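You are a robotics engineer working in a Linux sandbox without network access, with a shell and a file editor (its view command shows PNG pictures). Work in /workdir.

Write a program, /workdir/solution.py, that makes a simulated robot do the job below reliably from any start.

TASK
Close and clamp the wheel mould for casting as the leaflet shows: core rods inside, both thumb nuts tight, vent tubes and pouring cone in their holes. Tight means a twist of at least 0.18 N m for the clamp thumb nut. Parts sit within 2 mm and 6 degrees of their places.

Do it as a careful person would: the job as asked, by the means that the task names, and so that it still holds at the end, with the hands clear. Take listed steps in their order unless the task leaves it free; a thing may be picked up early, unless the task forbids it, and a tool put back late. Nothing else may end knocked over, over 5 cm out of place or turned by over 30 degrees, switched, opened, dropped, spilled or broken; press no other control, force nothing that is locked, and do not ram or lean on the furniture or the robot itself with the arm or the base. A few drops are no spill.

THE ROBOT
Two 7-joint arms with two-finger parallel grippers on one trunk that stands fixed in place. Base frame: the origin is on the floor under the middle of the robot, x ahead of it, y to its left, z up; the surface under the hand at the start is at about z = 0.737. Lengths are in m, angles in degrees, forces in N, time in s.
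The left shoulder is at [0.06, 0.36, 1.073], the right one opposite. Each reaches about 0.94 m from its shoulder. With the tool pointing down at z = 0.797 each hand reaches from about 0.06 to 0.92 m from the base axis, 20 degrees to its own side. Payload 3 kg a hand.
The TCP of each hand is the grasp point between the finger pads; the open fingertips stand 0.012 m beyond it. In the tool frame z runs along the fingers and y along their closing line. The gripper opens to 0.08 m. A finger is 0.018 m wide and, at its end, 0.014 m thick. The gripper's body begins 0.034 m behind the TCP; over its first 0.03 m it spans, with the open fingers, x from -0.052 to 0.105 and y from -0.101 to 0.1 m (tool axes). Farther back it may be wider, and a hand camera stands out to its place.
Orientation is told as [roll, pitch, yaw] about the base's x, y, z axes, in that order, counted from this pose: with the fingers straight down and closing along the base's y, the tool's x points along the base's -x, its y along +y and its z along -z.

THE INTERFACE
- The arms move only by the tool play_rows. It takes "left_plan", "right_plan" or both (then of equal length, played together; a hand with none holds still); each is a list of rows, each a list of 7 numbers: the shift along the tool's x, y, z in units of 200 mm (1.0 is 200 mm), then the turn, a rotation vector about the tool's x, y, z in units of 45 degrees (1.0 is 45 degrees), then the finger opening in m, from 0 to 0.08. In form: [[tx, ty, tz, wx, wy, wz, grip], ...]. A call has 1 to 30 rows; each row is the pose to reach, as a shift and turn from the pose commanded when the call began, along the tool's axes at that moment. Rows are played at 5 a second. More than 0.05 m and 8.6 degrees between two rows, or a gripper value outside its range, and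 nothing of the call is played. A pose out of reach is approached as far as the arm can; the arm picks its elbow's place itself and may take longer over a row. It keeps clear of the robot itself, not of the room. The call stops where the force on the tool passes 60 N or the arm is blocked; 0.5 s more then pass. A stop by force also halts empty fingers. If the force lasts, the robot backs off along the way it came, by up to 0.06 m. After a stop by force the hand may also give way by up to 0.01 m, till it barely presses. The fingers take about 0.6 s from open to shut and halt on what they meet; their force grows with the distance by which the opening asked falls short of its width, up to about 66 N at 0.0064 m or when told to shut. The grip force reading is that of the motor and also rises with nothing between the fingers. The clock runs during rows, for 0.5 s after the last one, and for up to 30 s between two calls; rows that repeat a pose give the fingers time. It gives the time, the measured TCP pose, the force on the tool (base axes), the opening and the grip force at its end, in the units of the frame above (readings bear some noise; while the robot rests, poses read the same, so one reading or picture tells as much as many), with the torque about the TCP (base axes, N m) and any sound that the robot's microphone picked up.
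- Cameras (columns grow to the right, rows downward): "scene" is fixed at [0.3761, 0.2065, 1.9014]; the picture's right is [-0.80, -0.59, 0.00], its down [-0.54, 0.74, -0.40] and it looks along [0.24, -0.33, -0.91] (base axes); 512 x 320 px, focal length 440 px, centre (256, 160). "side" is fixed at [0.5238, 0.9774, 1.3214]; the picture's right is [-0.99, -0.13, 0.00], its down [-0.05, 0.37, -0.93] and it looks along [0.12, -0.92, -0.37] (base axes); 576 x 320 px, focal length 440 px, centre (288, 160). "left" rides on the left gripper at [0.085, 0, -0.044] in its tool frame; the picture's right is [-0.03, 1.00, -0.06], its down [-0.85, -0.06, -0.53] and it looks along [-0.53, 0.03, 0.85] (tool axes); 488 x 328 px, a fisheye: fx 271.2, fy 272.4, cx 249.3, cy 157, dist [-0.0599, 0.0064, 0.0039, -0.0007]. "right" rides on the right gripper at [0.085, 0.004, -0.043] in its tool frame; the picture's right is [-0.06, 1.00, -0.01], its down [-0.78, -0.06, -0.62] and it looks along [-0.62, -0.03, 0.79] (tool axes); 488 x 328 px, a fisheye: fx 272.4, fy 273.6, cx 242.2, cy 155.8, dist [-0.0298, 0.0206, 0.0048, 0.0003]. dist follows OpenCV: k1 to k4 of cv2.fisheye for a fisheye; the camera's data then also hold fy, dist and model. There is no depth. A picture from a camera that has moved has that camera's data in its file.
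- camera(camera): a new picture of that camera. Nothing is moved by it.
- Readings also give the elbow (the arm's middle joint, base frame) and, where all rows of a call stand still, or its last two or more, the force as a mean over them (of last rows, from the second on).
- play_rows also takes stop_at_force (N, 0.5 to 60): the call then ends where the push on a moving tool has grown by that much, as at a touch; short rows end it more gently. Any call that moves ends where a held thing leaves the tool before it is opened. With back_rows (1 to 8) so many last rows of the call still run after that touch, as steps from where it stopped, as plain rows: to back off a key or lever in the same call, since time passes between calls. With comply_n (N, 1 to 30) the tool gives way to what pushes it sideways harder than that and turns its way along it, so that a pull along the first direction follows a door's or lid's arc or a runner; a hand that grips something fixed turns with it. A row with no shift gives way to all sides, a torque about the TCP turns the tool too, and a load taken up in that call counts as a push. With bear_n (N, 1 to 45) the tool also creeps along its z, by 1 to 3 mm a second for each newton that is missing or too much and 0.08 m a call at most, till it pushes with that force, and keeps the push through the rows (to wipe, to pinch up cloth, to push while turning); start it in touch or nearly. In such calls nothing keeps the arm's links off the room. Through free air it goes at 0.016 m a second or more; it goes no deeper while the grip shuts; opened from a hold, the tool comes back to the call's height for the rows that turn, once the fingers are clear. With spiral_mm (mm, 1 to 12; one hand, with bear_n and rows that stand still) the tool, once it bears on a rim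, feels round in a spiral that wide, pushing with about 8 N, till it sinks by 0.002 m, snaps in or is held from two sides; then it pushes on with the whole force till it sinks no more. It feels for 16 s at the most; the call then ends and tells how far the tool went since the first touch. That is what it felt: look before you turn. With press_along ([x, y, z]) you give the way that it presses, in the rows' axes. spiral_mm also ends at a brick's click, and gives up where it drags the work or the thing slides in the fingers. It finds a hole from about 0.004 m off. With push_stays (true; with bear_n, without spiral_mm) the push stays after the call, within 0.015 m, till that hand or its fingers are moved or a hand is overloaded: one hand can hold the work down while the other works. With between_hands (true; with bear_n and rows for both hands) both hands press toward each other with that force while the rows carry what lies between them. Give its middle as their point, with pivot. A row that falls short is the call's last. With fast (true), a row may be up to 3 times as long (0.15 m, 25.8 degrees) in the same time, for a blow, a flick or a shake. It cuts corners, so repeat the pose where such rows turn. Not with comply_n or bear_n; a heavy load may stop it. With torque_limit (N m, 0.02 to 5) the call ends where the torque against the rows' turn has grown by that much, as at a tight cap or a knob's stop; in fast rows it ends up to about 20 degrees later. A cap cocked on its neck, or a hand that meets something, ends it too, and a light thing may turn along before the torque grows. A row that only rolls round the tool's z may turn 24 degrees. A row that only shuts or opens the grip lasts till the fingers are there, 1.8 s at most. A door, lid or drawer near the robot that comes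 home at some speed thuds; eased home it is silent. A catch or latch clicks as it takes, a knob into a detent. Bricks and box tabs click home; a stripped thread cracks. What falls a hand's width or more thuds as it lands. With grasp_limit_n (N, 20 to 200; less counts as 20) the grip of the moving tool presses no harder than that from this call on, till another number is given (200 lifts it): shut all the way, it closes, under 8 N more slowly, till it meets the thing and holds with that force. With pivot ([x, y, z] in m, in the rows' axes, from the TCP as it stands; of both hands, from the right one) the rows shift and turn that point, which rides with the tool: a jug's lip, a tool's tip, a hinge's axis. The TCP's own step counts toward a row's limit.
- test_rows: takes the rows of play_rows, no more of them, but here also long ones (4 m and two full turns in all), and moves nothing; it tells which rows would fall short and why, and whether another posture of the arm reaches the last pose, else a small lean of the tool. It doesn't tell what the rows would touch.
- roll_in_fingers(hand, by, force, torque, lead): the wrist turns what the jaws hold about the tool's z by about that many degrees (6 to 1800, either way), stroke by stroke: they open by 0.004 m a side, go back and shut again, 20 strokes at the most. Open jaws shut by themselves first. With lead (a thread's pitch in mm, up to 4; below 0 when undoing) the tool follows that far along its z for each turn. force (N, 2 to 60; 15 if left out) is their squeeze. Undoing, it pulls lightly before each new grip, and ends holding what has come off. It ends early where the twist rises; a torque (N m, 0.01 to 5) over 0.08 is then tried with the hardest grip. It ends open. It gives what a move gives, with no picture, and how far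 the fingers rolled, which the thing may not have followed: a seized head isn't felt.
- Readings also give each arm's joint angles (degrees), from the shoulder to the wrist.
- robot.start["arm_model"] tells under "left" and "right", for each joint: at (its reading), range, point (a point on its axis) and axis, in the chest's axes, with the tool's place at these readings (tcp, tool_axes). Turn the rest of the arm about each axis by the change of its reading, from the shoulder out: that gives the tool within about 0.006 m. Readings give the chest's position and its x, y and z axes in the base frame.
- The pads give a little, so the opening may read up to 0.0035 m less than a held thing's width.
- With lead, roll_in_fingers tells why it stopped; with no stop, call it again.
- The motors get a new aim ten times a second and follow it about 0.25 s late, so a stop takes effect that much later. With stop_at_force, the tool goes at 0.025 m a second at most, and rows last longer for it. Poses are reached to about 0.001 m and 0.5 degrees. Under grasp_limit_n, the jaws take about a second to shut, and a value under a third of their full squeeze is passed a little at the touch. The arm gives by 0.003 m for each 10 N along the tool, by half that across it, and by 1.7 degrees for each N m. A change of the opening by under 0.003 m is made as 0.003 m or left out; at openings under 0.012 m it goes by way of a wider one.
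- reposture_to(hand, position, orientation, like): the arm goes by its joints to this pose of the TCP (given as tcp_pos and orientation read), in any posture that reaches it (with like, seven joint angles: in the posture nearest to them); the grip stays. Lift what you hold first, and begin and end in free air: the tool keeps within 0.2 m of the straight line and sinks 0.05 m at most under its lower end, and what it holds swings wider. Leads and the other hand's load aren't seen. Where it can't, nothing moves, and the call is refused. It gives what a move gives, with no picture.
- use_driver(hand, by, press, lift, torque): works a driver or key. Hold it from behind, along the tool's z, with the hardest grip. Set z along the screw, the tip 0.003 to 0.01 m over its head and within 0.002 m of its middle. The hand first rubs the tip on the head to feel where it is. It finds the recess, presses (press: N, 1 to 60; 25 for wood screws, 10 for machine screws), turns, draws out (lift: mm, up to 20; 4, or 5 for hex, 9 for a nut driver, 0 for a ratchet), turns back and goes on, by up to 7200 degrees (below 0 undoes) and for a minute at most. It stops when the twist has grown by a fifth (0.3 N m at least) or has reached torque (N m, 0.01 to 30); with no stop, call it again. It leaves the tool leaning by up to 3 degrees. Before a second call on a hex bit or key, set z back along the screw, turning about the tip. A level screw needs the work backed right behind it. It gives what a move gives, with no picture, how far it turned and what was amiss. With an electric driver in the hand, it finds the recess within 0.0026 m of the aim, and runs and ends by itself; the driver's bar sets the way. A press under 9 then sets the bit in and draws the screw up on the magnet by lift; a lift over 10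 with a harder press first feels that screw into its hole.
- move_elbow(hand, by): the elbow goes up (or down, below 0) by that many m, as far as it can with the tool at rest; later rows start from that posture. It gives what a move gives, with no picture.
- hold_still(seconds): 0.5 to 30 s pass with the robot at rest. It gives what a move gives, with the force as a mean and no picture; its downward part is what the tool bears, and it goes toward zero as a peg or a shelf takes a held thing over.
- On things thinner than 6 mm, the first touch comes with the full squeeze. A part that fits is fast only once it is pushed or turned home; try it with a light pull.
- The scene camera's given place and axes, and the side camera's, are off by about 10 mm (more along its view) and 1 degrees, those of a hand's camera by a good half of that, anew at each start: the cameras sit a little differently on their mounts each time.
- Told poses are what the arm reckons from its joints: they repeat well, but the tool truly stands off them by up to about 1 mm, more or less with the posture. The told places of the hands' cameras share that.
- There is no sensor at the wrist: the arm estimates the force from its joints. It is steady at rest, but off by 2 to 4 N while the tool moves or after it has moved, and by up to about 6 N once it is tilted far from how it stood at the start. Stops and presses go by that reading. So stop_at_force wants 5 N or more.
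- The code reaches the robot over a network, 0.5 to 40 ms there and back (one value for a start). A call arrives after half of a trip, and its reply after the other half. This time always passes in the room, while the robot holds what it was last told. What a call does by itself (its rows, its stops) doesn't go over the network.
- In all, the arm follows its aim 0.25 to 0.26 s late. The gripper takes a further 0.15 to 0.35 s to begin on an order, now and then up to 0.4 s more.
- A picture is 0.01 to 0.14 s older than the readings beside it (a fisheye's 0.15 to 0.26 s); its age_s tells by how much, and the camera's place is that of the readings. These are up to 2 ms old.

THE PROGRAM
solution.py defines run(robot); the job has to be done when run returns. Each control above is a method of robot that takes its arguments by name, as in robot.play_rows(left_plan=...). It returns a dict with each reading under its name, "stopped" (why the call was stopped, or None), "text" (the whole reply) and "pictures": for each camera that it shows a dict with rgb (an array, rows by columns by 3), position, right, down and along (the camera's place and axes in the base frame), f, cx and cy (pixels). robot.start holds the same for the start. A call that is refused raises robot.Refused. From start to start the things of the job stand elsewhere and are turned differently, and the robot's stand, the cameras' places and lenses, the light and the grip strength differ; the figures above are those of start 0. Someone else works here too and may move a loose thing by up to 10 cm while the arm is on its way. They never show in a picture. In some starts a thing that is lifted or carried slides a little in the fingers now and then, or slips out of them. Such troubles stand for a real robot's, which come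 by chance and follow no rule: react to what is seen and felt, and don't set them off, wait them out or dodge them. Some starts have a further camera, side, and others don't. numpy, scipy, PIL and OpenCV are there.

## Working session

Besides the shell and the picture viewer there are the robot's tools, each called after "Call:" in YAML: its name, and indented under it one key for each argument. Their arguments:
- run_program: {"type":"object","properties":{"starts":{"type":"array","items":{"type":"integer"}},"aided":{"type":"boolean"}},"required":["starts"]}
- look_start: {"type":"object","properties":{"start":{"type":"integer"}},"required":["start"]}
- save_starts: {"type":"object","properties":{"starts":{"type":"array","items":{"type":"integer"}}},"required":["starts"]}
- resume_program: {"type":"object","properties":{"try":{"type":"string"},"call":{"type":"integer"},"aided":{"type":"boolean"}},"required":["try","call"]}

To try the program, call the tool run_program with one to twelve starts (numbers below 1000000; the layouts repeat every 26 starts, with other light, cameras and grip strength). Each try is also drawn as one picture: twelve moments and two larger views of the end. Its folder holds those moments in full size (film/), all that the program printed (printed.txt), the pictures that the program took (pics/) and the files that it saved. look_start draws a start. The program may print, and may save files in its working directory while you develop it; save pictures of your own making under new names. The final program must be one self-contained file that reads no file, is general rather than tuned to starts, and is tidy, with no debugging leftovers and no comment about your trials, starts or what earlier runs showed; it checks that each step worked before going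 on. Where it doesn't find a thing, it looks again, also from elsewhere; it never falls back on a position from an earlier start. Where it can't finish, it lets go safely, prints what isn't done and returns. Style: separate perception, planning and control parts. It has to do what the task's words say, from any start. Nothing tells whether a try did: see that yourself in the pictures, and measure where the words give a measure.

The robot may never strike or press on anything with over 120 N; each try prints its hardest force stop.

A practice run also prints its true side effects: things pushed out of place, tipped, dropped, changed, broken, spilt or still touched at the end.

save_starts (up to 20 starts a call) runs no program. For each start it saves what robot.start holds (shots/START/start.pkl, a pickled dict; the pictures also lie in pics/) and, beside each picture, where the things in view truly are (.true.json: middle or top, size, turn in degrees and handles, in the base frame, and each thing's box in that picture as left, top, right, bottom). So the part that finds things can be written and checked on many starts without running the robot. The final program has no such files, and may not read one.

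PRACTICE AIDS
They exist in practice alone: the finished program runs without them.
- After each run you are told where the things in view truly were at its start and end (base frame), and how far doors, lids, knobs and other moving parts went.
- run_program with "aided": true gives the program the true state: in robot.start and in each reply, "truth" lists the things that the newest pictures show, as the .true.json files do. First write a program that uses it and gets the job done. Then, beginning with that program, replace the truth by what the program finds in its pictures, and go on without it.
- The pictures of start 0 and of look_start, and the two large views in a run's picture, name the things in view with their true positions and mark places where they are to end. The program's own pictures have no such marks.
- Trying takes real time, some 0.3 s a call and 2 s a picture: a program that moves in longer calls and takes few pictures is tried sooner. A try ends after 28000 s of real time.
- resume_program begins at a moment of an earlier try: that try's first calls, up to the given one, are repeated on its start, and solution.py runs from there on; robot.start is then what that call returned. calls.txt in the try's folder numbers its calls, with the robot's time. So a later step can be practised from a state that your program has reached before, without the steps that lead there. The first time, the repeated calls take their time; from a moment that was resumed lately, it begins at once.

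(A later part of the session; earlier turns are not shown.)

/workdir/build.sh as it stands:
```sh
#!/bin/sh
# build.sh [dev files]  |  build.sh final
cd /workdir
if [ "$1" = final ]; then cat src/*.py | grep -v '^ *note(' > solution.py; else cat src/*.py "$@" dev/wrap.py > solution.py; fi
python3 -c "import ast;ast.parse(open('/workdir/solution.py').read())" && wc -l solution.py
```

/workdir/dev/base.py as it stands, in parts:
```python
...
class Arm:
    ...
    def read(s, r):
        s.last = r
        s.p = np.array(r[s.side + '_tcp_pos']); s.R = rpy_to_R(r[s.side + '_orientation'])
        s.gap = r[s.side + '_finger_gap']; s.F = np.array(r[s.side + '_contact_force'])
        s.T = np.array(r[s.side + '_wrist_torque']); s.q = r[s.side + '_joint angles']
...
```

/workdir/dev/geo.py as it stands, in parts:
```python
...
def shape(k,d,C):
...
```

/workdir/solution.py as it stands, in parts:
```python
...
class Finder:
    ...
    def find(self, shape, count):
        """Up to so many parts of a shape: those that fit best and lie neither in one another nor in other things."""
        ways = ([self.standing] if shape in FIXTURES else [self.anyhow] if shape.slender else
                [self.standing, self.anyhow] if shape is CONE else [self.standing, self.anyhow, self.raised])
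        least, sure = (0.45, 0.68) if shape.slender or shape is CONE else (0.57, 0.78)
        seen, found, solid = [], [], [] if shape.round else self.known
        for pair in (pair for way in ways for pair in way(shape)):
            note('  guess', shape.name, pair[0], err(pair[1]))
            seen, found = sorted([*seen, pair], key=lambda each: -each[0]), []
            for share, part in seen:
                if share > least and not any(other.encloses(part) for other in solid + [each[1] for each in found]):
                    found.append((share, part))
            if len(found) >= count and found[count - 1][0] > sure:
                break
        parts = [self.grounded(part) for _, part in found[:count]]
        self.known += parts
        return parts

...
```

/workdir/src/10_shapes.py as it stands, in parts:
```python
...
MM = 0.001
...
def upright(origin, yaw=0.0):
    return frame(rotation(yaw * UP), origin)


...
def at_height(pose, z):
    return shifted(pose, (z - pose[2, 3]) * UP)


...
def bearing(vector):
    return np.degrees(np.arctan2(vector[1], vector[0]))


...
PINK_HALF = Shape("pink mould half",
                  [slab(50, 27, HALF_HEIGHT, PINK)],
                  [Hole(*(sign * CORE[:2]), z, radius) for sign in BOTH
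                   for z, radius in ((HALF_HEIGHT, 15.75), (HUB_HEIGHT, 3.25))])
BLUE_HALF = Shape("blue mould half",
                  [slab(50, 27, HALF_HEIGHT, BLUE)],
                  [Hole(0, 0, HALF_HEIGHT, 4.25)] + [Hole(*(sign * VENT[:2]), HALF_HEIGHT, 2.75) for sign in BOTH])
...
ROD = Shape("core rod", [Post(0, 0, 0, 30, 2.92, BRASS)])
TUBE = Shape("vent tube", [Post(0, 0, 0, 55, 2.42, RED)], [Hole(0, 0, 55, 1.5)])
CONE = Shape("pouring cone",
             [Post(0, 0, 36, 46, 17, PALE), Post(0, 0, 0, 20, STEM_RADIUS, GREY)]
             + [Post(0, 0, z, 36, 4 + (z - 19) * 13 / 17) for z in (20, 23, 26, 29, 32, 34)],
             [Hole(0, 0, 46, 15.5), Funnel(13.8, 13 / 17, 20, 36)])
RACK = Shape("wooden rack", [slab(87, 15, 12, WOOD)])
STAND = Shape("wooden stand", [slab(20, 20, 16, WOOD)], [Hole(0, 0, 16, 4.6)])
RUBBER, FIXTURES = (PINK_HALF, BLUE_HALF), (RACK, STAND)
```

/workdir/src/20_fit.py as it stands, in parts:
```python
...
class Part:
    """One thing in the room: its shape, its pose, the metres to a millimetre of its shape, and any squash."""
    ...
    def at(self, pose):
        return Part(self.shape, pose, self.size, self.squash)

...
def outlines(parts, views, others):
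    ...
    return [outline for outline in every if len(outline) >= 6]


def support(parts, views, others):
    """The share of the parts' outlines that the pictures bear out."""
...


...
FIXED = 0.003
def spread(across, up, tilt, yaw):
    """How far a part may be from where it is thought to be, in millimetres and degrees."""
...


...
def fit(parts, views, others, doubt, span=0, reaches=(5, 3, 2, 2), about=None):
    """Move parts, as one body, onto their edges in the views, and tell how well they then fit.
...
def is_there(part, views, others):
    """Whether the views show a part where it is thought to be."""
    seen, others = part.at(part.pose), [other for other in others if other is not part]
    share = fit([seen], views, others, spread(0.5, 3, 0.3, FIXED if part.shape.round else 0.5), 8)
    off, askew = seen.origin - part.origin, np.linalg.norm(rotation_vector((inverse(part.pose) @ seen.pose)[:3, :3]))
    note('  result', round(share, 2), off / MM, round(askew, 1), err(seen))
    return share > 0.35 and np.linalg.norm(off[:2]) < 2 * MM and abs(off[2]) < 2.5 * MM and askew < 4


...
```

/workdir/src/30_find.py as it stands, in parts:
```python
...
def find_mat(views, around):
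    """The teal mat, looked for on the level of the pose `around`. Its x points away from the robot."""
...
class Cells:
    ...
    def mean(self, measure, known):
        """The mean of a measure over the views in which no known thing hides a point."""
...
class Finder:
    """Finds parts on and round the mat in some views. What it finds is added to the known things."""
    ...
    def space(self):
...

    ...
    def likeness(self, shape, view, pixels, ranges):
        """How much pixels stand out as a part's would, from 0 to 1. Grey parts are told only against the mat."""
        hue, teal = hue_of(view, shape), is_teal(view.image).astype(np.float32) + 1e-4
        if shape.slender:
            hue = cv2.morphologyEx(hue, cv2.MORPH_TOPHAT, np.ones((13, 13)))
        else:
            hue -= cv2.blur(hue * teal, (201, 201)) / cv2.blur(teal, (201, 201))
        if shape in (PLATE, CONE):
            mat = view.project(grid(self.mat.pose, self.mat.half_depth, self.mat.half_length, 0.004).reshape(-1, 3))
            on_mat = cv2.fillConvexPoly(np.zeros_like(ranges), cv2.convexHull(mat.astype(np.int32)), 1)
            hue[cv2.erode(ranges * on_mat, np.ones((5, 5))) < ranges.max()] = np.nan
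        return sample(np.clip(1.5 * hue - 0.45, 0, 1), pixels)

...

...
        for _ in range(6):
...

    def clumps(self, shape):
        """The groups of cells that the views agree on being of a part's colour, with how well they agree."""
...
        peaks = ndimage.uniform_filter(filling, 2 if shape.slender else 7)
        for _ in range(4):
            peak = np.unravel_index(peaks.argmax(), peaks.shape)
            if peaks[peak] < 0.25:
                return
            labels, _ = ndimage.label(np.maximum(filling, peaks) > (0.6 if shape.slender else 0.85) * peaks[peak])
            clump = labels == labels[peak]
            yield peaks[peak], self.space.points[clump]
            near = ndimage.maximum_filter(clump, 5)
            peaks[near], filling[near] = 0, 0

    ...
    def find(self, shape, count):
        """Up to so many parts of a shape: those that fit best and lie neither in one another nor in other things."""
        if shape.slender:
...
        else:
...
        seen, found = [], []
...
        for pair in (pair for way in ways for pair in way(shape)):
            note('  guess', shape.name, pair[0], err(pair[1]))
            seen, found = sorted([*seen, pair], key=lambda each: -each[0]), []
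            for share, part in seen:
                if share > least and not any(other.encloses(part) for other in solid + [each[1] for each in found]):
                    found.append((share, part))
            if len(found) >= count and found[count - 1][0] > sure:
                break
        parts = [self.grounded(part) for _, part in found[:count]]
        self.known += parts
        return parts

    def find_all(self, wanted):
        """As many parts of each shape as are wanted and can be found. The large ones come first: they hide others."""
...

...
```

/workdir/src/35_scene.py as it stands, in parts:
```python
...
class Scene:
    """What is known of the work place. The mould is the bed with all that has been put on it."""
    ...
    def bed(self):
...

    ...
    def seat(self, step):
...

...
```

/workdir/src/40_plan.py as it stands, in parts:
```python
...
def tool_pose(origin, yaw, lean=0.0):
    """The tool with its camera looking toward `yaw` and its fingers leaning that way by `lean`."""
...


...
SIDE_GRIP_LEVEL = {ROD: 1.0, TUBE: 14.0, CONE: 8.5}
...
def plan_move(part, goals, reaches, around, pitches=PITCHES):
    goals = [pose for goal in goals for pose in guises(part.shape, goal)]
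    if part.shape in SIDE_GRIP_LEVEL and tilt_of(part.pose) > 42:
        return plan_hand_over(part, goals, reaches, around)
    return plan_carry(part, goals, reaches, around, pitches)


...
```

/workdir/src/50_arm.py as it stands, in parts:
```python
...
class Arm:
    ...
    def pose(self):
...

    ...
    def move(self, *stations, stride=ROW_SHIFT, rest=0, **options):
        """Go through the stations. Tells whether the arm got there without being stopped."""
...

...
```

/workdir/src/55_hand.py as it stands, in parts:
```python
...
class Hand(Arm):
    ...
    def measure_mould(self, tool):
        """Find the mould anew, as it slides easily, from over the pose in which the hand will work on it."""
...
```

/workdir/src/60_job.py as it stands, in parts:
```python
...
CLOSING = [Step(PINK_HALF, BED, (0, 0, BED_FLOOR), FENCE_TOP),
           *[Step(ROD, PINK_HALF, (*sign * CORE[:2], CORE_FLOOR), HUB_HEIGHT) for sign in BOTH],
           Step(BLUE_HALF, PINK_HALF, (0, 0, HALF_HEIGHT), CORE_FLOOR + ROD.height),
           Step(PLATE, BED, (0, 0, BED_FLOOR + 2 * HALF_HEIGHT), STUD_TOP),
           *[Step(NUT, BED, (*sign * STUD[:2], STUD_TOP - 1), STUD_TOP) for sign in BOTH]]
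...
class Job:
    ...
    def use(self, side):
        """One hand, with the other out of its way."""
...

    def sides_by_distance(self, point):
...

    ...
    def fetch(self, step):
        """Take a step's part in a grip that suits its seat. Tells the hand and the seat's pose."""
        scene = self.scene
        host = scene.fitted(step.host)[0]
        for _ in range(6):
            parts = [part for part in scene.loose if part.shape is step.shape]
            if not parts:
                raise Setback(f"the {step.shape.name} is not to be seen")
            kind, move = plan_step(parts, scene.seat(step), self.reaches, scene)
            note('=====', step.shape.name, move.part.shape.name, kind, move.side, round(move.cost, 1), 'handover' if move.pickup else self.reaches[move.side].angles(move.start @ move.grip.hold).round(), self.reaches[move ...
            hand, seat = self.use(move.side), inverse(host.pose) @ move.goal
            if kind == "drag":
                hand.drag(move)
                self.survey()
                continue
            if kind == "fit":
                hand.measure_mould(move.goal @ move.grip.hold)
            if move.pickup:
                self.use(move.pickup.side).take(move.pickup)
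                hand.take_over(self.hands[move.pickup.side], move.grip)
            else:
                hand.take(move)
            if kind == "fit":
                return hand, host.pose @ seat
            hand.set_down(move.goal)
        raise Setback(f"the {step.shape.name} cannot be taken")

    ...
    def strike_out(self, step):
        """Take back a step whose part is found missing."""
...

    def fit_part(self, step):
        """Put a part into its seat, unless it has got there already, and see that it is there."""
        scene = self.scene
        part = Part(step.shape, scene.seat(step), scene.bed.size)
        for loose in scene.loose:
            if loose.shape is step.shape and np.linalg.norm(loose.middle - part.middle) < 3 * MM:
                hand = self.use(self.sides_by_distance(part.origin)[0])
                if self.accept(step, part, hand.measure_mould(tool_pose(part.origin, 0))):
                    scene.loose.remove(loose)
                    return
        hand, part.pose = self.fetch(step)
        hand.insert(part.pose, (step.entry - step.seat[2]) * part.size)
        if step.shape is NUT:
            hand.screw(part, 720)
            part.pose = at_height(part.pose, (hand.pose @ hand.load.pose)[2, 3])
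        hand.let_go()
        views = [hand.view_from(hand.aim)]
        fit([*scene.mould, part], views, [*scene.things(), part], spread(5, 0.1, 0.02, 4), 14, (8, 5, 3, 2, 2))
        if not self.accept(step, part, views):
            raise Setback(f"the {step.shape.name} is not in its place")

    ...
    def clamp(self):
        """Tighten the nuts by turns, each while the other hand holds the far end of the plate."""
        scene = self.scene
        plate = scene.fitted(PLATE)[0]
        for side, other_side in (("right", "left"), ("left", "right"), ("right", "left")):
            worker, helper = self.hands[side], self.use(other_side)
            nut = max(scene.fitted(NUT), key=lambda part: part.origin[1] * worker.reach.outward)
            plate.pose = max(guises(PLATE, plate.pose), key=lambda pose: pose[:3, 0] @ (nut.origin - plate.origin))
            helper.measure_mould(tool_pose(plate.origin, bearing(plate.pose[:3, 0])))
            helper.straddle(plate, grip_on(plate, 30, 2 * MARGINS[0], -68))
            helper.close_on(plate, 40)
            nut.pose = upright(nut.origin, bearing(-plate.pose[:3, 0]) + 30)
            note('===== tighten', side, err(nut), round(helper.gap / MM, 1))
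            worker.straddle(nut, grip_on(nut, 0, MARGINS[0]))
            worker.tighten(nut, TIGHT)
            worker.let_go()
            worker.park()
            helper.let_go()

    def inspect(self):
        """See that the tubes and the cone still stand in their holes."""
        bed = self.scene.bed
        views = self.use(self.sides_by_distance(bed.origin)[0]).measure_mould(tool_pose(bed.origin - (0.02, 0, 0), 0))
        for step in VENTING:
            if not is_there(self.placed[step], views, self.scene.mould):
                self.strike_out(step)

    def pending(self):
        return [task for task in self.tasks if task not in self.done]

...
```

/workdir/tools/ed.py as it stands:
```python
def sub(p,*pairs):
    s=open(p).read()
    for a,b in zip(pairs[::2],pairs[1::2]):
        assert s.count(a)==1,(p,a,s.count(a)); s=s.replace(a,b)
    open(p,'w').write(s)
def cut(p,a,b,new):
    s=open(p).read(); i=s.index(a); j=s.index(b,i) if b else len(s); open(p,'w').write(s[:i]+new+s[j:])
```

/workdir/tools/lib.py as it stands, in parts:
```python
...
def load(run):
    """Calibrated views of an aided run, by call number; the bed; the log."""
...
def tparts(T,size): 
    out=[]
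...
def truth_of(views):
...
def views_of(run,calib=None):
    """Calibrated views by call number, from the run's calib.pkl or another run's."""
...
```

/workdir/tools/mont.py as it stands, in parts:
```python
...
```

View /workdir/view/m.png

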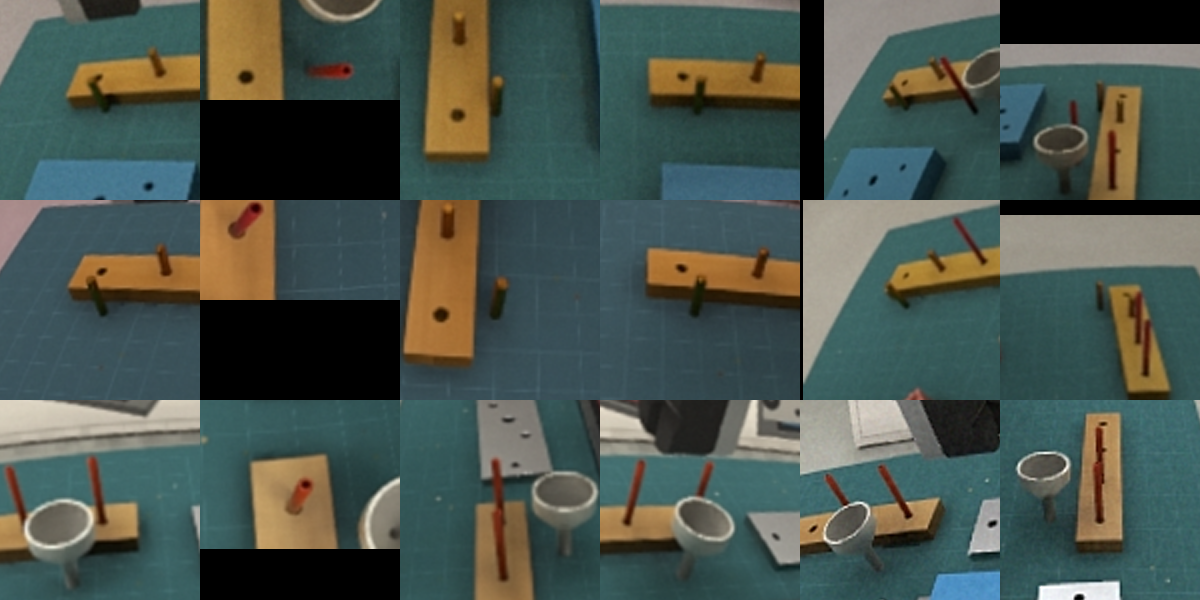

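```bash
cd /workdir && cat > /tmp/e.py <<'E'
exec(open('tools/ed.py').read())
sub('src/30_find.py','''    def clumps(self, shape):
        """The groups of cells that the views agree on being of a part's colour, with how well they agree."""
        filling = self.space.mean(functools.partial(self.likeness, shape), self.known)
        filling = filling.reshape(self.space.points.shape[:3])
''','''    def filling(self, shape):
        """How well the views agree on each cell of the space being of a part's colour."""
        return self.space.mean(functools.partial(self.likeness, shape), self.known).reshape(self.space.points.shape[:3])

    def on_end(self, shape):
        """Slender parts that stand upright in columns of their colour, with their support."""
        points = self.space.points
        heights = points[0, 0, :, 2] - self.mat.pose[2, 3]
        columns = self.filling(shape)[..., (heights > 0) & (heights < shape.height * self.size)].mean(2)
        for _ in range(6):
            foot = points[np.unravel_index(columns.argmax(), columns.shape)][0]
            columns[np.linalg.norm(points[:, :, 0] - foot, axis=2) < 6 * MM] = 0
            part = Part(shape, at_height(upright(foot), self.mat.pose[2, 3]), self.size)
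            yield fit([part], self.views, self.known, spread(2, 1, FIXED, FIXED)), part

    def clumps(self, shape):
        """The groups of cells that the views agree on being of a part's colour, with how well they agree."""
        filling = self.filling(shape)
''')
cut('src/30_find.py','        ways = ([self.standing] if','        for pair in (pair','''        if shape.slender:
            ways, least, sure = [self.on_end, self.anyhow], 0.48, 0.68
        elif shape is CONE:
            ways, least, sure = [self.standing, self.anyhow], 0.45, 0.68
        else:
            ways, least, sure = [self.standing] + [self.anyhow, self.raised] * (shape not in FIXTURES), 0.57, 0.78
        seen, found = [], []
        solid = [thing for thing in self.known if thing.shape is shape or not shape.round]
''')
E
python3 /tmp/e.py; cat > dev/t17.py <<'E'
"""Slender finder on every survey of some runs."""
exec(open('tools/lib.py').read())
import re
def note(*a): pass
for d in sorted(glob.glob(sys.argv[1]))[int(sys.argv[2])::2]:
    run='%d_%s'%(int(d[5:8]),d.split('start')[1]); V,bed,L=views_of(run); last=0
    for b in [int(m) for m in re.findall(r'\[(\d+) t=\d+\] survey',open(d+'/notes.txt').read())]:
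        views=[V[k] for k in V if k<=b][-8:]; T=truth_of(views)
        if b-last<30 and last: continue
        last=b
        mat=find_mat(views,upright(bed.origin,bearing(bed.pose[:3,1]*np.sign(bed.pose[0,1]))))
        P=tparts(T,bed.size); known=[p for p in P if not p.shape.slender or np.linalg.norm((p.origin-bed.origin)[:2])<.04]
        F=Finder(views,mat,bed.size,known); F.find_all(Counter([RACK,STAND])); out=[]
        for sh in (TUBE,ROD):
            c=[p for p in P if p.shape is sh and p not in known]
            if not c: continue
            o=[]
            for s,p in F.on_end(sh):
                e=min(np.linalg.norm(q.middle-p.middle) for q in c)/MM; o.append(f"{s*100:.0f}"+('*' if e<3 else f'~{e:.0f}' if e<9 else ''))
            out.append(f"{sh.name[-4:]}x{len(c)} "+' '.join(o)); F.known+=c
        print(run,b,' | '.join(out),flush=True)
E
python3 dev/t17.py 'runs/030*' 0 > /tmp/o1 & python3 dev/t17.py 'runs/030*' 1; wait; cat /tmp/o1
```

```text
30_211 55 tubex2 83* 85* 51~3 42 34 36 |  rodx2 70* 89* 64* 26~6 33~8 22
30_220 54 tubex2 83* 83* 38~3 35 35~4 25 |  rodx2 84* 93* 67* 39~4 93~4 25
30_234 54 tubex2 83* 91* 78* 91* 29~4 28 |  rodx2 67* 77* 44~7 34~4 22~5 30~8
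30_238 55 tubex2 85* 87* 88* 26 23~9 48* |  rodx2 87* 91* 36~3 43* 34~5 23~7
30_241 55 tubex2 89* 90* 26* 58* 28 87* |  rodx2 71* 89* 69* 39 16 21
30_241 143 tubex2 89* 85* 28~4 72* 23~4 82* |  rodx1 78* 77* 40~9 37 19 28
30_243 54 tubex2 87* 87* 87* 53* 44~3 85* |  rodx2 81* 93* 79* 33 17~7 28~6
30_209 56 tubex2 78* 83* 83* 63* 71* 34~4 |  rodx2 90* 90* 89~4 43~6 28 73~4
30_209 315 tubex2 85* 77* 86* 25 22~7 30
30_214 55 tubex2 82* 87* 30 34 36 30~9 |  rodx2 79* 89~4 38~4 38~5 21 12
30_214 201 tubex2 81* 83* 30 28 29 25
30_214 591 tubex2 80* 87* 33 31 13 85*
30_230 54 tubex2 90* 90* 52* 89* 86* 38* |  rodx2 91~3 89* 88~3 41~4 88~4 92*
30_236 56 tubex2 83* 87* 83* 41 38~6 63~4 |  rodx2 90~4 92~3 93~5 91~3 36 32
30_236 176 tubex2 86* 90* 83* 42 34~7 76~3
30_239 54 tubex2 86* 90* 33 29~3 22 22 |  rodx2 77* 91* 42* 79* 26 41~5
30_242 55 tubex2 89* 87* 87* 89* 85* 17 |  rodx2 79* 90* 19 74* 23~8 25
30_242 141 tubex2 87* 86* 87* 67* 88* 19 |  rodx1 80* 21 79* 28~8 24 25
30_242 193 tubex2 90* 92* 68* 43~7 77* 90* |  rodx1 80* 19 36~7 21 22 20
```

```bash
cd /workdir && cat > tools/stats.py <<'E'
import glob,re,collections,sys,numpy as np
np.set_printoptions(precision=2,suppress=True,linewidth=200)
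R=collections.defaultdict(list); P=collections.defaultdict(list); O=collections.defaultdict(list)
for f in glob.glob(sys.argv[1]+'/notes.txt'):
    name=None; n=0
    for l in open(f):
        m=re.search(r'===== (\w+ \w+)',l)
        if m: name=m[1]; n=0
        n+=' peck ' in l
        m=re.search(r'result ([0-9.]+) \[(.*?)\] ([0-9.]+)',l)
        if m: R[name].append([float(m[1]),*map(float,m[2].split()),float(m[3])]); P[name]+=[n]*(n>0); n=0
        m=re.search(r'\]   (located|hover|in hand|mould) ([0-9.]+)',l)
        if m: O[m[1],name if m[1]!='mould' else ''].append(float(m[2]))
for k in R:
    a=np.array(R[k]); print(f'{k:15s} n {len(a)} share min {np.sort(a[:,0])[:3]} xy max {np.hypot(a[:,1],a[:,2]).max():.2f} z {a[:,3].min():.1f}..{a[:,3].max():.1f} askew {a[:,4].max()} pecks',sorted(P[k])[::-1][:8])
for k in sorted(O): print(k,sorted(O[k])[:4])
E
python3 tools/stats.py 'runs/030*'; grep -h 'nut over' runs/030*/notes.txt | awk '{printf "%s/%s ",$6,$7}'; echo; grep -h ' ! ' runs/030*/notes.txt | grep -v move_elbow | cut -c1-160 | sed 's/\[[0-9]*\]//' | sort | uniq -c | sort -rn | head
```

```text
pink mould      n 12 share min [0.89 0.9  0.92] xy max 0.36 z -0.4..0.1 askew 0.4 pecks [1, 1, 1, 1, 1, 1, 1, 1]
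core rod        n 24 share min [0.76 0.76 0.77] xy max 0.56 z -1.4..2.1 askew 0.2 pecks [2, 2, 1, 1, 1, 1, 1, 1]
blue mould      n 12 share min [0.92 0.93 0.93] xy max 0.85 z -0.3..0.1 askew 0.4 pecks [1, 1, 1, 1, 1, 1, 1, 1]
pressure plate  n 12 share min [0.72 0.78 0.9 ] xy max 0.62 z -0.6..0.7 askew 0.6 pecks [1, 1, 1, 1, 1, 1, 1, 1]
thumb nut       n 24 share min [0.82 0.86 0.88] xy max 0.93 z -1.7..1.0 askew 0.3 pecks [1, 1, 1, 1, 1, 1, 1, 1]
vent tube       n 24 share min [0.82 0.82 0.82] xy max 0.59 z 0.2..1.9 askew 0.3 pecks [4, 2, 1, 1, 1, 1, 1, 1]
pouring cone    n 48 share min [0.69 0.71 0.73] xy max 1.06 z -0.4..1.5 askew 1.2 pecks [2, 1, 1, 1, 1, 1, 1, 1]
('hover', 'blue mould') [0.8, 0.85, 0.85, 0.9]
('hover', 'core rod') [0.48, 0.49, 0.58, 0.6]
('hover', 'pink mould') [0.75, 0.79, 0.8, 0.82]
('hover', 'pouring cone') [0.54, 0.61, 0.73, 0.8]
('hover', 'pressure plate') [0.92, 0.93, 0.94, 0.95]
('hover', 'thumb nut') [0.08, 0.79, 0.83, 0.84]
('hover', 'vent tube') [0.79, 0.82, 0.84, 0.85]
('in hand', 'blue mould') [0.84, 0.86, 0.87, 0.87]
('in hand', 'core rod') [0.41, 0.44, 0.54, 0.55]
('in hand', 'pink mould') [0.75, 0.76, 0.77, 0.77]
('in hand', 'pouring cone') [0.49, 0.51, 0.54, 0.58]
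('in hand', 'pressure plate') [0.83, 0.83, 0.83, 0.89]
('in hand', 'thumb nut') [0.83, 0.89, 0.9, 0.92]
('in hand', 'vent tube') [0.74, 0.8, 0.81, 0.81]
('located', 'blue mould') [0.81, 0.82, 0.83, 0.83]
('located', 'core rod') [0.2, 0.2, 0.42, 0.63]
('located', 'pink mould') [0.1, 0.88, 0.88, 0.89]
('located', 'pouring cone') [0.66, 0.85, 0.86, 0.89]
('located', 'pressure plate') [0.97, 0.97, 0.97, 0.98]
('located', 'thumb nut') [0.84, 0.84, 0.86, 0.89]
('located', 'vent tube') [0.42, 0.76, 0.81, 0.84]
('mould', '') [0.59, 0.66, 0.67, 0.68]
0.92/4.3 0.97/1.43 0.88/4.35 0.91/1.85 0.82/3.51 0.79/1.55 0.93/3.48 0.95/1.57 0.98/4.44 0.96/1.62 0.9/5.44 0.9/1.54 0.93/3.89 0.95/1.18 0.92/3.76 0.93/1.46 0.8/2.8 0.77/1.52 0.86/3.31 0.91/1.72 0.96/3.13 0.95/1.32 0.82/3.28 0.9/1.74 0.97/3.18 0.93/1.56 0.82/3.5 0.71/1.71 0.96/3.68 0.94/1.97 0.95/3.31 0.98/1.62 0.95/4.57 0.98/1.75 0.91/4.65 0.95/1.68 0.77/3.64 0.75/1.95 0.9/3.8 0.99/1.65 0.97/5.17 0.97/1.56 0.91/4.84 0.92/1.72 0.93/4.66 0.97/1.83 0.96/4.74 0.98/1.69 
```

```bash
cd /workdir && cat > tools/tight.py <<'E'
"""Per tightening pass: cycles, the last readings over idle, grip."""
import glob,re,sys,numpy as np
for f in sorted(glob.glob(sys.argv[1]+'/notes.txt')):
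    out=[]
    for blk in open(f).read().split('===== tighten')[1:]:
        rows=re.findall(r'tight \[(.*?)\] \[(.*?)\] \d+ ([0-9.]+) (\S+)',blk)
        if not rows: continue
        idle=np.mean([float(x) for r in rows for x in r[0].split()])
        out.append(f"{len(rows):2d}c "+'/'.join('%.2f'%(max(map(float,r[1].split()))-idle) for r in rows[-3:])+(' d%.0f'%((float(rows[-2][3])-float(rows[-1][3])+90)%360-90) if len(rows)>1 else ''))
    print(f.split('/')[1],rows[0][2] if out else '',' | '.join(out))
E
python3 tools/tight.py 'runs/030*'; grep -h '     tight' runs/030_start230/notes.txt | cut -c1-130 | head -16
```

```text
030_start209 54.4 11c 0.17/0.36/0.51 d20 |  7c 0.30/0.32/0.51 d20 |  2c 0.96/0.71 d1
030_start211 62.2 11c 0.27/0.43/0.77 d25 |  8c 0.21/1.07/0.73 d0 |  2c 0.64/0.48 d1
030_start214 66.6  6c 0.11/0.40/0.64 d39 | 10c 0.21/1.49/1.01 d0 |  2c 0.91/0.96 d0
030_start220 62.1  9c 0.27/0.29/0.91 d40 |  6c 0.12/1.36/0.97 d0 |  2c 1.35/1.43 d0
030_start230 30.0 15c 0.32/0.27/0.22 d0 | 24c 0.20/0.25/0.35 d1 |  7c 0.35/0.23/0.24 d0
030_start234 31.7 15c 0.28/0.54/0.48 d0 | 11c 0.10/0.28/0.69 d15 |  2c 0.86/0.74 d0
030_start236 52.1 12c 0.34/0.19/0.76 d52 | 10c 0.16/0.72/0.62 d0 |  2c 0.52/0.52 d0
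030_start238 47.8 13c 0.13/1.03/1.03 d0 |  6c 0.18/0.59/0.74 d1 |  2c 1.03/1.02 d0
030_start239 54.3 14c 0.30/0.20/1.11 d54 | 11c 0.18/0.31/1.10 d12 |  2c 0.62/0.57 d1
030_start241 47.4 12c 0.26/0.36/0.40 d27 | 10c 0.27/0.42/0.86 d1 |  2c 0.87/0.73 d0
030_start242 47.5 11c 0.32/0.34/0.29 d59 |  6c 0.35/0.34/0.46 d31 |  2c 0.61/0.65 d0
030_start243 65.9 11c 0.25/0.56/0.68 d1 |  8c 0.15/0.71/0.57 d0 |  2c 0.66/0.64 d0
[389 t=693]     tight [-0.18] [ 0.04 -0.11 -0.16] 0 29.9 85.0 [0.791, 0.804] -99.0 [-1.8  1.4  0.8]
[395 t=700]     tight [-0.09  0.  ] [-0.05  0.    0.  ] 0 30.0 24.0 [0.791, 0.804] -99.0 [-2.   1.5  0.4]
[401 t=706]     tight [0.01 0.12] [-0.03 -0.14  0.06] 0 29.5 -36.0 [0.791, 0.804] -99.0 [-1.9  1.6  0.5]
[407 t=712]     tight [ 0.06 -0.08] [0.1  0.04 0.05] 0 30.3 -97.0 [0.791, 0.804] -99.0 [-2.3  2.   0. ]
[413 t=719]     tight [0.1  0.08] [-0.22 -0.09 -0.03] 0 30.1 -157.0 [0.791, 0.804] -99.0 [-1.6  2.5 -2.9]
[419 t=727]     tight [-0.01 -0.16] [ 0.08 -0.12  0.09] 0 30.1 143.0 [0.79, 0.803] -99.0 [-1.7  2.8 -0.3]
[425 t=733]     tight [0.1  0.01] [0.06 0.   0.09] 0 29.6 82.0 [0.79, 0.803] -99.0 [-2.3  2.   0.5]
[431 t=740]     tight [0.08 0.16] [-0.11  0.03  0.05] 0 29.9 22.0 [0.79, 0.803] -99.0 [-1.4  1.7 -0.2]
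[437 t=747]     tight [-0.02 -0.08] [ 0.   -0.15 -0.03] 0 30.1 -38.0 [0.79, 0.803] -99.0 [-2.7  1.6  0.3]
[443 t=753]     tight [-0.05 -0.04] [-0.22  0.12 -0.17] 0 30.2 -98.0 [0.79, 0.803] -99.0 [-2.9  1.6  0.2]
[449 t=759]     tight [-0.17  0.04] [0.08 0.06 0.09] 0 30.0 -158.0 [0.79, 0.803] -99.0 [-3.6  1.9 -0.1]
[455 t=766]     tight [0.11 0.02] [ 0.1  -0.1   0.14] 0 30.0 142.0 [0.789, 0.802] -99.0 [-3.9  3.2  1.7]
[461 t=772]     tight [ 0.05 -0.13] [0.28 0.01 0.31] 0 29.9 108.0 [0.789, 0.802] -100.0 [-4.6  1.5  0.1]
[467 t=778]     tight [ 0.02 -0.05] [0.26 0.08 0.13] 1 30.0 108.0 [0.789, 0.802] -100.0 [-5.5  1.7  0.6]
[473 t=784]     tight [-0.09  0.01] [0.21 0.17 0.21] 2 29.9 108.0 [0.789, 0.802] -100.0 [-5.3  3.   0.6]
[498 t=831]     tight [0.06] [ 0.13 -0.02  0.  ] 0 29.8 -167.0 [0.792, 0.805] -100.0 [-0.4 -0.4 -1. ]
```

```bash
cd /workdir && cat > tools/gaps.py <<'E'
"""Finger gaps (0.1 mm over the least) after each roll of the last strokes of each tightening pass."""
import glob,re,sys,pickle,numpy as np
for f in sorted(glob.glob(sys.argv[1]+'/notes.txt')):
    L=pickle.load(open(f.replace('notes.txt','log.pkl'),'rb')); out=[]; low={}
    for blk in open(f).read().split('===== tighten')[1:]:
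        s=blk.split()[0]; rows=re.findall(r'\[(\d+) t=\d+\] +tight \[(.*?)\] \[(.*?)\] \d+ ([0-9.]+) (\S+)',blk)
        if not rows: continue
        G=[[L[i][2][s+'_finger_gap']*1e4 for i in range(int(r[0])-len(r[2].split())+1,int(r[0])+1)] for r in rows]
        low.setdefault(s,np.median(sum(G[:3],[])))
        out.append(' '.join(''.join(str(int(np.clip(round(x-low[s]),0,9))) for x in g)+(':%s'%r[4][:-2] if r[4]!='0' else '') for g,r in list(zip(G,rows))[-4:]))
    print(f.split('/')[1][-3:],' | '.join(out))
E
python3 tools/gaps.py 'runs/030*'
```

```text
209 000:53 000:-6 000:-66 0:-86 | 000:-62 000:-122 000:179 0:159 | 0:-87 0:-88
211 000:-168 000:132 000:73 03:48 | 000:-167 000:134 04:101 7:101 | 0:48 0:47
214 000:125 000:66 000:6 00:-33 | 000:39 000:-21 000:-62 0:-62 | 0:-34 0:-34
220 000:-169 000:131 000:71 005:31 | 000:-50 000:-110 06:-136 4:-136 | 3:30 2:30
230 000:142 000:108 000:108 002:108 | 000:-55 000:-56 000:-57 200:-58 | 000:107 000:107 000:107 000:107
234 000:-138 000:163 000:110 0:110 | 000:123 000:63 030:4 0:-11 | 0:110 0:110
236 000:-71 000:-132 000:168 002:116 | 000:38 000:-22 000:-67 01:-67 | 24:115 24:115
238 000:-133 000:167 3:163 5:163 | 000:62 000:2 00:-37 0:-38 | 3:163 3:163
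239 000:-75 000:-134 000:166 000:112 | 000:-105 000:-165 000:135 1:123 | 1:112 1:111
241 000:89 000:30 000:-30 000:-57 | 000:-26 000:-86 000:-119 0:-120 | 0:-58 0:-58
242 000:174 000:114 000:54 000:-5 | 000:-156 000:144 000:85 04:54 | 42:-9 42:-9
243 000:170 000:110 000:61 0:60 | 000:95 000:35 03:0 7:0 | 0:60 0:60
```

```bash
cd /workdir && cat > /tmp/a.py <<'E'
import glob,re,sys,pickle,numpy as np
for f in sorted(glob.glob('runs/030*/notes.txt')):
    L=pickle.load(open(f.replace('notes.txt','log.pkl'),'rb'))
    for blk in open(f).read().split('===== tighten')[1:3]:
        s=blk.split()[0]; o='left' if s=='right' else 'right'; rows=re.findall(r'\[(\d+) t=\d+\] +tight \[(.*?)\] \[(.*?)\] \d+ ([0-9.]+) (\S+)',blk)
        idle=np.mean([float(x) for r in rows for x in r[1].split()])
        I=[i for r in rows for i in range(int(r[0])-len(r[2].split())+1,int(r[0])+1)]
        f0=np.mean([L[i][2][o+'_contact_force'][2] for i in I[:8]]); z0=np.mean([L[i][2][o+'_tcp_pos'][2] for i in I[:8]])
        print(f[14:17],s[0],' '.join('%3d'%round((L[i][2][s+'_wrist_torque'][2]-idle)*100) for i in I[-15:]),'| helper Fz %.1f dz %.1f'%(np.mean([L[i][2][o+'_contact_force'][2] for i in I[-5:]])-f0,1e3*(L[I[-1]][2][o+'_tcp_pos'][2]-z0)),'worker F',np.mean([L[i][2][s+'_contact_force'] for i in I[-7:-2]],0).round(1))
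E
python3 /tmp/a.py
```

```text
209 r   7  -4   7   2  -1  -3  -3  12  11  15  17  24  21  36  51 | helper Fz 2.7 dz 1.3 worker F [-2.1 -2.9 -0.9]
209 l   8  -6   2  12  14  21  14   0  15  30   7  26  13  32  51 | helper Fz 1.3 dz 0.1 worker F [ 0.7 -0.3 -1.6]
211 r  -6   6  -2  -2  10  14  22  20  12  27  19  20  43  20  77 | helper Fz 0.8 dz 0.8 worker F [-3.8  0.2  0.2]
211 l   1   7   4   8   4   5  20   0  18  16  10  21  23 107  73 | helper Fz 0.4 dz 0.1 worker F [2.3 0.1 1. ]
214 r  10   2 -14 -21   3   3  -8   9  11  11   9  40  22  20  64 | helper Fz 0.2 dz 0.6 worker F [-1.  -1.5  1. ]
214 l  -8  10 -10  -4  11   0 -12   8  19  21  15  33   6 149 101 | helper Fz 0.0 dz 0.1 worker F [0.3 2.2 0. ]
220 r  -8 -23  -7  15 -16  14   4  25  27  27  29  24  -5  32  91 | helper Fz 0.2 dz 1.1 worker F [-1.9  0.7  0.8]
220 l -17  -1   2  16  -2  18  20  16  10   5  12   4  20 136  97 | helper Fz 0.1 dz 0.1 worker F [ 1.4  0.5 -0.6]
230 r   9   7  10  11  -9  15  29   2  32  27   9  14  22  18  22 | helper Fz 0.3 dz 0.9 worker F [-4.4  0.9  0.7]
230 l  10   3   6  13  14  -5  16  20 -16  25  14   0  16  35   1 | helper Fz -0.8 dz 0.1 worker F [-0.8  0.1 -0.9]
234 r -21  -9 -10   6  22  -6  17   4  13  18  28  15  35  54  48 | helper Fz 2.6 dz 0.9 worker F [-1.   1.9  0.6]
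234 l  -4   5  -8 -17  12  10  16   7   4  10   7  21  28  20  69 | helper Fz 0.2 dz 0.2 worker F [ 1.2 -0.2 -0.4]
236 r  -3   0   4  -9  -4  -1  -7  31  34  15  19  16  17  20  76 | helper Fz 2.1 dz 0.6 worker F [-3.  -2.3  0.6]
236 l   7   3   1  11  -5   2  10  15   3  16  41  30  72  27  62 | helper Fz -0.7 dz 0.3 worker F [-0.2 -0.1  1. ]
238 r  -7  -4  -7  11   6   8   2  -4   7   6   9  11  13 103 103 | helper Fz 3.3 dz 0.6 worker F [-1.9  1.3  0.3]
238 l  15  21  21  17   4   7  15   9  28  16  13  18  28  59  74 | helper Fz -1.3 dz 0.1 worker F [1.2 0.5 0.3]
239 r   6   0  -7  11  12   8   7  30   8   0  11  20  10  16 111 | helper Fz 1.2 dz 0.7 worker F [-2.2  1.   0.2]
239 l  -3  -1   3  19  -1  16   1   6   2  18  13  20  19  31 110 | helper Fz 0.6 dz 0.2 worker F [ 1.4 -0.6 -0.7]
241 r   3   7   1 -13   5  27  -6   8  26   0  19  36   7  30  40 | helper Fz 1.9 dz 0.6 worker F [-0.6 -0.3  0.2]
241 l  -6   2 -16   7   9  -4   9  10  17  22  27  28  31  42  86 | helper Fz 0.2 dz 0.5 worker F [0.8 0.9 1.2]
242 r  17   0  -9 -15 -12   7  18  22  32  18  26  34  25  25  29 | helper Fz 1.1 dz 0.6 worker F [-3.3 -2.8  2.1]
242 l  12 -14   5  19   1   0   2  35   3  17  32  34  19  22  46 | helper Fz 0.3 dz 0.0 worker F [-0.2  0.4  0.4]
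243 r   0   2  13   9  -3  19  16  19  25  17  21  25  28  56  68 | helper Fz 1.8 dz 0.7 worker F [-0.7 -1.9  1.4]
243 l  14   1   8  10  11  19  -4   9   7   8  10  15  37  71  57 | helper Fz -0.6 dz 0.1 worker F [0.8 1.4 0.9]
```

```bash
cd /workdir && cat > /tmp/a.py <<'E'
import pickle
L=pickle.load(open('runs/030_start236/log.pkl','rb'))
for i in list(range(151,158))+list(range(186,191)):
    n,k,r=L[i]
    if n=='play_rows': print(i,r['clock'],len(k['right_plan']),round(k['right_plan'][-1][6],4),r['right_tcp_pos'],r['right_orientation'],r['right_finger_gap'],r['right_contact_force'],r['stopped'])
print([l for l in L[156][2]['text'].split('\n') if not l.startswith(('left','right_','chest'))])
E
python3 /tmp/a.py; grep -h 'reached' runs/0{28,30}*/notes.txt | awk '{print $4}' | sort | uniq -c
```

```text
151 287.2 3 0.0626 [0.6653, -0.1654, 0.8341] [0.0, -0.3, 29.0] 0.063 [-0.6, -0.5, -0.8] None
152 289.5 9 0.0626 [0.643, -0.1261, 0.7901] [0.1, -0.1, 29.0] 0.063 [-0.4, -1.5, -1.2] None
154 291.1 5 0.0626 [0.6436, -0.1268, 0.7895] [0.1, -0.1, 29.0] 0.063 [0.1, -1.0, 2.4] None
155 292.7 5 0.0626 [0.6436, -0.1271, 0.7888] [0.1, -0.1, 29.0] 0.063 [0.8, -0.7, 1.9] None
156 294.1 6 0.0626 [0.6436, -0.127, 0.779] [0.0, -0.1, 29.0] 0.063 [-0.8, -1.8, 2.3] stopped in row 5 (right hand): the force on the tool changed by as much as was asked; the commanded pose now lies on the row's line, as far along as the tool got
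157 295.2 3 0.0626 [0.6436, -0.1271, 0.7791] [0.0, -0.1, 29.0] 0.063 [-1.2, -2.0, 2.5] None
186 371.6 9 0.0626 [0.6928, -0.1321, 0.789] [0.1, -0.2, 28.2] 0.063 [0.3, -2.2, 0.8] None
188 373.2 5 0.0626 [0.6929, -0.1341, 0.7892] [0.1, -0.2, 28.2] 0.063 [-0.9, -0.1, 1.6] None
189 374.8 5 0.0626 [0.6928, -0.1337, 0.7897] [0.1, -0.2, 28.2] 0.063 [0.0, -0.1, 1.6] None
190 376.5 6 0.0626 [0.6927, -0.1333, 0.7666] [0.1, -0.2, 28.2] 0.063 [-0.7, 0.3, 2.2] None
['clock: 294.1', "right joints allow a turn about the tool's z of: [160.0, -240.0]", "stopped in row 5 (right hand): the force on the tool changed by as much as was asked; the commanded pose now lies on the row's line, as far along as the tool got"]
    346 0.0
      1 12.9
```

```bash
cd /workdir && cat > /tmp/e.py <<'E'
exec(open('tools/ed.py').read())
sub('src/20_fit.py','''    return share > 0.35 and np.linalg.norm(off[:2]) < 2 * MM and abs(off[2]) < 2.5 * MM and askew < 4''',
'''    level = abs(off[2]) < (4 if part.shape.round else 2.5) * MM
    return share > 0.35 and np.linalg.norm(off[:2]) < 2 * MM and level and askew < 4''')
sub('src/60_job.py','''                hand.measure_mould(move.goal @ move.grip.hold)
''','''                self.check_inserts(hand.measure_mould(move.goal @ move.grip.hold))
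''','''    def fit_part(self''','''    def check_inserts(self, views):
        """See that the rods, the tubes and the cone still stand in their holes, as far as nothing covers them."""
        things = self.scene.things()
        for step, part in self.placed.items():
            if part.shape in INSERTS and sum(map(len, outlines([part], views, things))) > 50:
                if not is_there(part, views, things):
                    self.strike_out(step)

    def fit_part(self''','''(("right", "left"), ("left", "right"), ("right", "left")):''','''2 * [("right", "left"), ("left", "right")]:''')
cut('src/60_job.py','    def inspect(self)','    def pending','''    def inspect(self):
        bed = self.scene.bed
        hand = self.use(self.sides_by_distance(bed.origin)[0])
        self.check_inserts(hand.measure_mould(tool_pose(bed.origin - (0.02, 0, 0), 0)))

''')
sub('src/10_shapes.py','RUBBER, FIXTURES = (PINK_HALF, BLUE_HALF), (RACK, STAND)','RUBBER, INSERTS, FIXTURES = (PINK_HALF, BLUE_HALF), (ROD, TUBE, CONE), (RACK, STAND)')
sub('src/40_plan.py','part.shape in SIDE_GRIP_LEVEL and','part.shape in INSERTS and')
E
python3 /tmp/e.py; cat > dev/t18.py <<'E'
"""check_inserts on the measure_mould views of past runs, with the parts where they truly are or are missing."""
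exec(open('tools/lib.py').read())
import re
N=[]
def note(*a): N.append(a)
for d in sorted(glob.glob(sys.argv[1]))[int(sys.argv[2])::2]:
    run='%d_%s'%(int(d[5:8]),d.split('start')[1]); V,bed,L=views_of(run); out=[]; txt=open(d+'/notes.txt').read()
    for name,b in re.findall(r'===== (blue|core)[^\n]*\n(?:   \[[^\n]*\n)*\[(\d+) t=\d+\]   mould',txt):
        views=[V[k] for k in V if k<=int(b)][-2:]
        sc=Scene(None); sc.mould=[bed.at(bed.pose)]; sc.mould.append(Part(PINK_HALF,sc.seat(CLOSING[0]),bed.size))
        fit(sc.mould,views,sc.mould,spread(5,.4,.02,4),14,(8,5,3,2,2))
        rods=[Part(ROD,sc.seat(s),bed.size) for s in CLOSING[1:3]]
        o=name[0]
        for r in rods:
            n=sum(map(len,outlines([r],views,sc.mould+rods))); ok=is_there(r,views,sc.mould+rods); o+=f" {n}:{N[-1][1]*100:.0f}{'+' if ok else '-'}"+(f"{N[-1][2][2]:.0f}" if ok and abs(N[-1][2][2])>2 else '')
        out.append(o)
    print(run,' | '.join(out),flush=True)
E
python3 dev/t18.py 'runs/030*' 0 > /tmp/o1 & python3 dev/t18.py 'runs/030*' 1; wait; cat /tmp/o1
```

```text
30_211 c 102:21- 96:12- | c 96:14- 84:89+ | b 88:84+ 115:73+
30_220 c 102:22- 83:29- | c 114:88+ 102:19- | b 116:88+ 91:91+
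30_234 c 93:11- 79:8- | c 83:87+ 96:21- | b 84:84+ 102:77+
30_238 c 104:41- 95:26- | c 95:36+-2 78:91+ | b 83:86+ 109:82+
30_241 c 73:24- 67:25- | c 63:81- 73:22- | c 98:87+ 90:23- | b 100:21- 82:89+
30_243 c 109:24- 98:14- | c 99:6- 85:92+ | b 86:85+ 104:79+
30_209 c 103:34- 92:29- | c 92:15- 77:87+ | b 103:93+ 82:93+
30_214 c 101:24- 83:18- | c 117:88+-2 101:21- | b 113:90+ 89:89+
30_230 c 101:23- 91:12- | c 91:8- 77:89+ | b 74:85+ 90:79+
30_236 c 96:33- 86:26- | c 88:12- 73:89+ | b 82:77+ 98:81+ | b 83:88+ 98:73+
30_239 c 103:14- 88:17- | c 88:11- 73:83+ | b 78:74+ 100:76+
30_242 c 111:15- 97:20- | c 88:25- 99:71+ | c 88:22- 99:83+-2 | c 97:17- 83:87+ | b 109:92+ 88:90+
```

```bash
cd /workdir && sed -i 's/(f"{N\[-1\]\[2\]\[2\]:.0f}" if ok and abs(N\[-1\]\[2\]\[2\])>2 else .\{2\})/(str(N[-1][2]) if N[-1][1]>.5 else "")/' dev/t18.py && python3 dev/t18.py 'runs/030_start241' 0; python3 tools/pics.py 30_241 '[116,119,121]' 3 2 '(90,240,150,350)'
```

```text
30_241 c 73:24- 67:25- | c 63:81-[ 0.04 -0.29 -4.33] 73:22- | c 98:87+[ 0.29 -0.39 -1.98] 90:23- | b 100:21- 82:89+[ 0.19 -0.06 -0.52]
```

View /workdir/view/m.png

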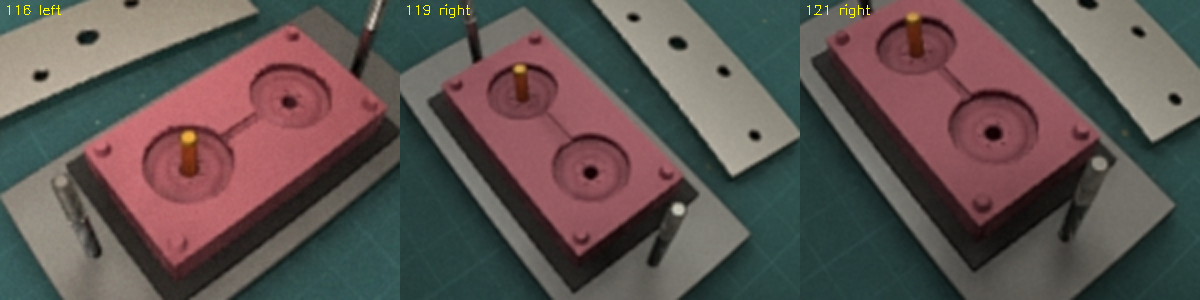

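```bash
cd /workdir && cat > /tmp/e.py <<'E'
exec(open('tools/ed.py').read())
sub('src/20_fit.py','(4 if part.shape.round else 2.5) * MM','(5 if part.shape.round else 2.5) * MM','return share > 0.35 and np','return share > 0.48 and np')
E
python3 /tmp/e.py; ./build.sh
```

```text
1891 solution.py
```

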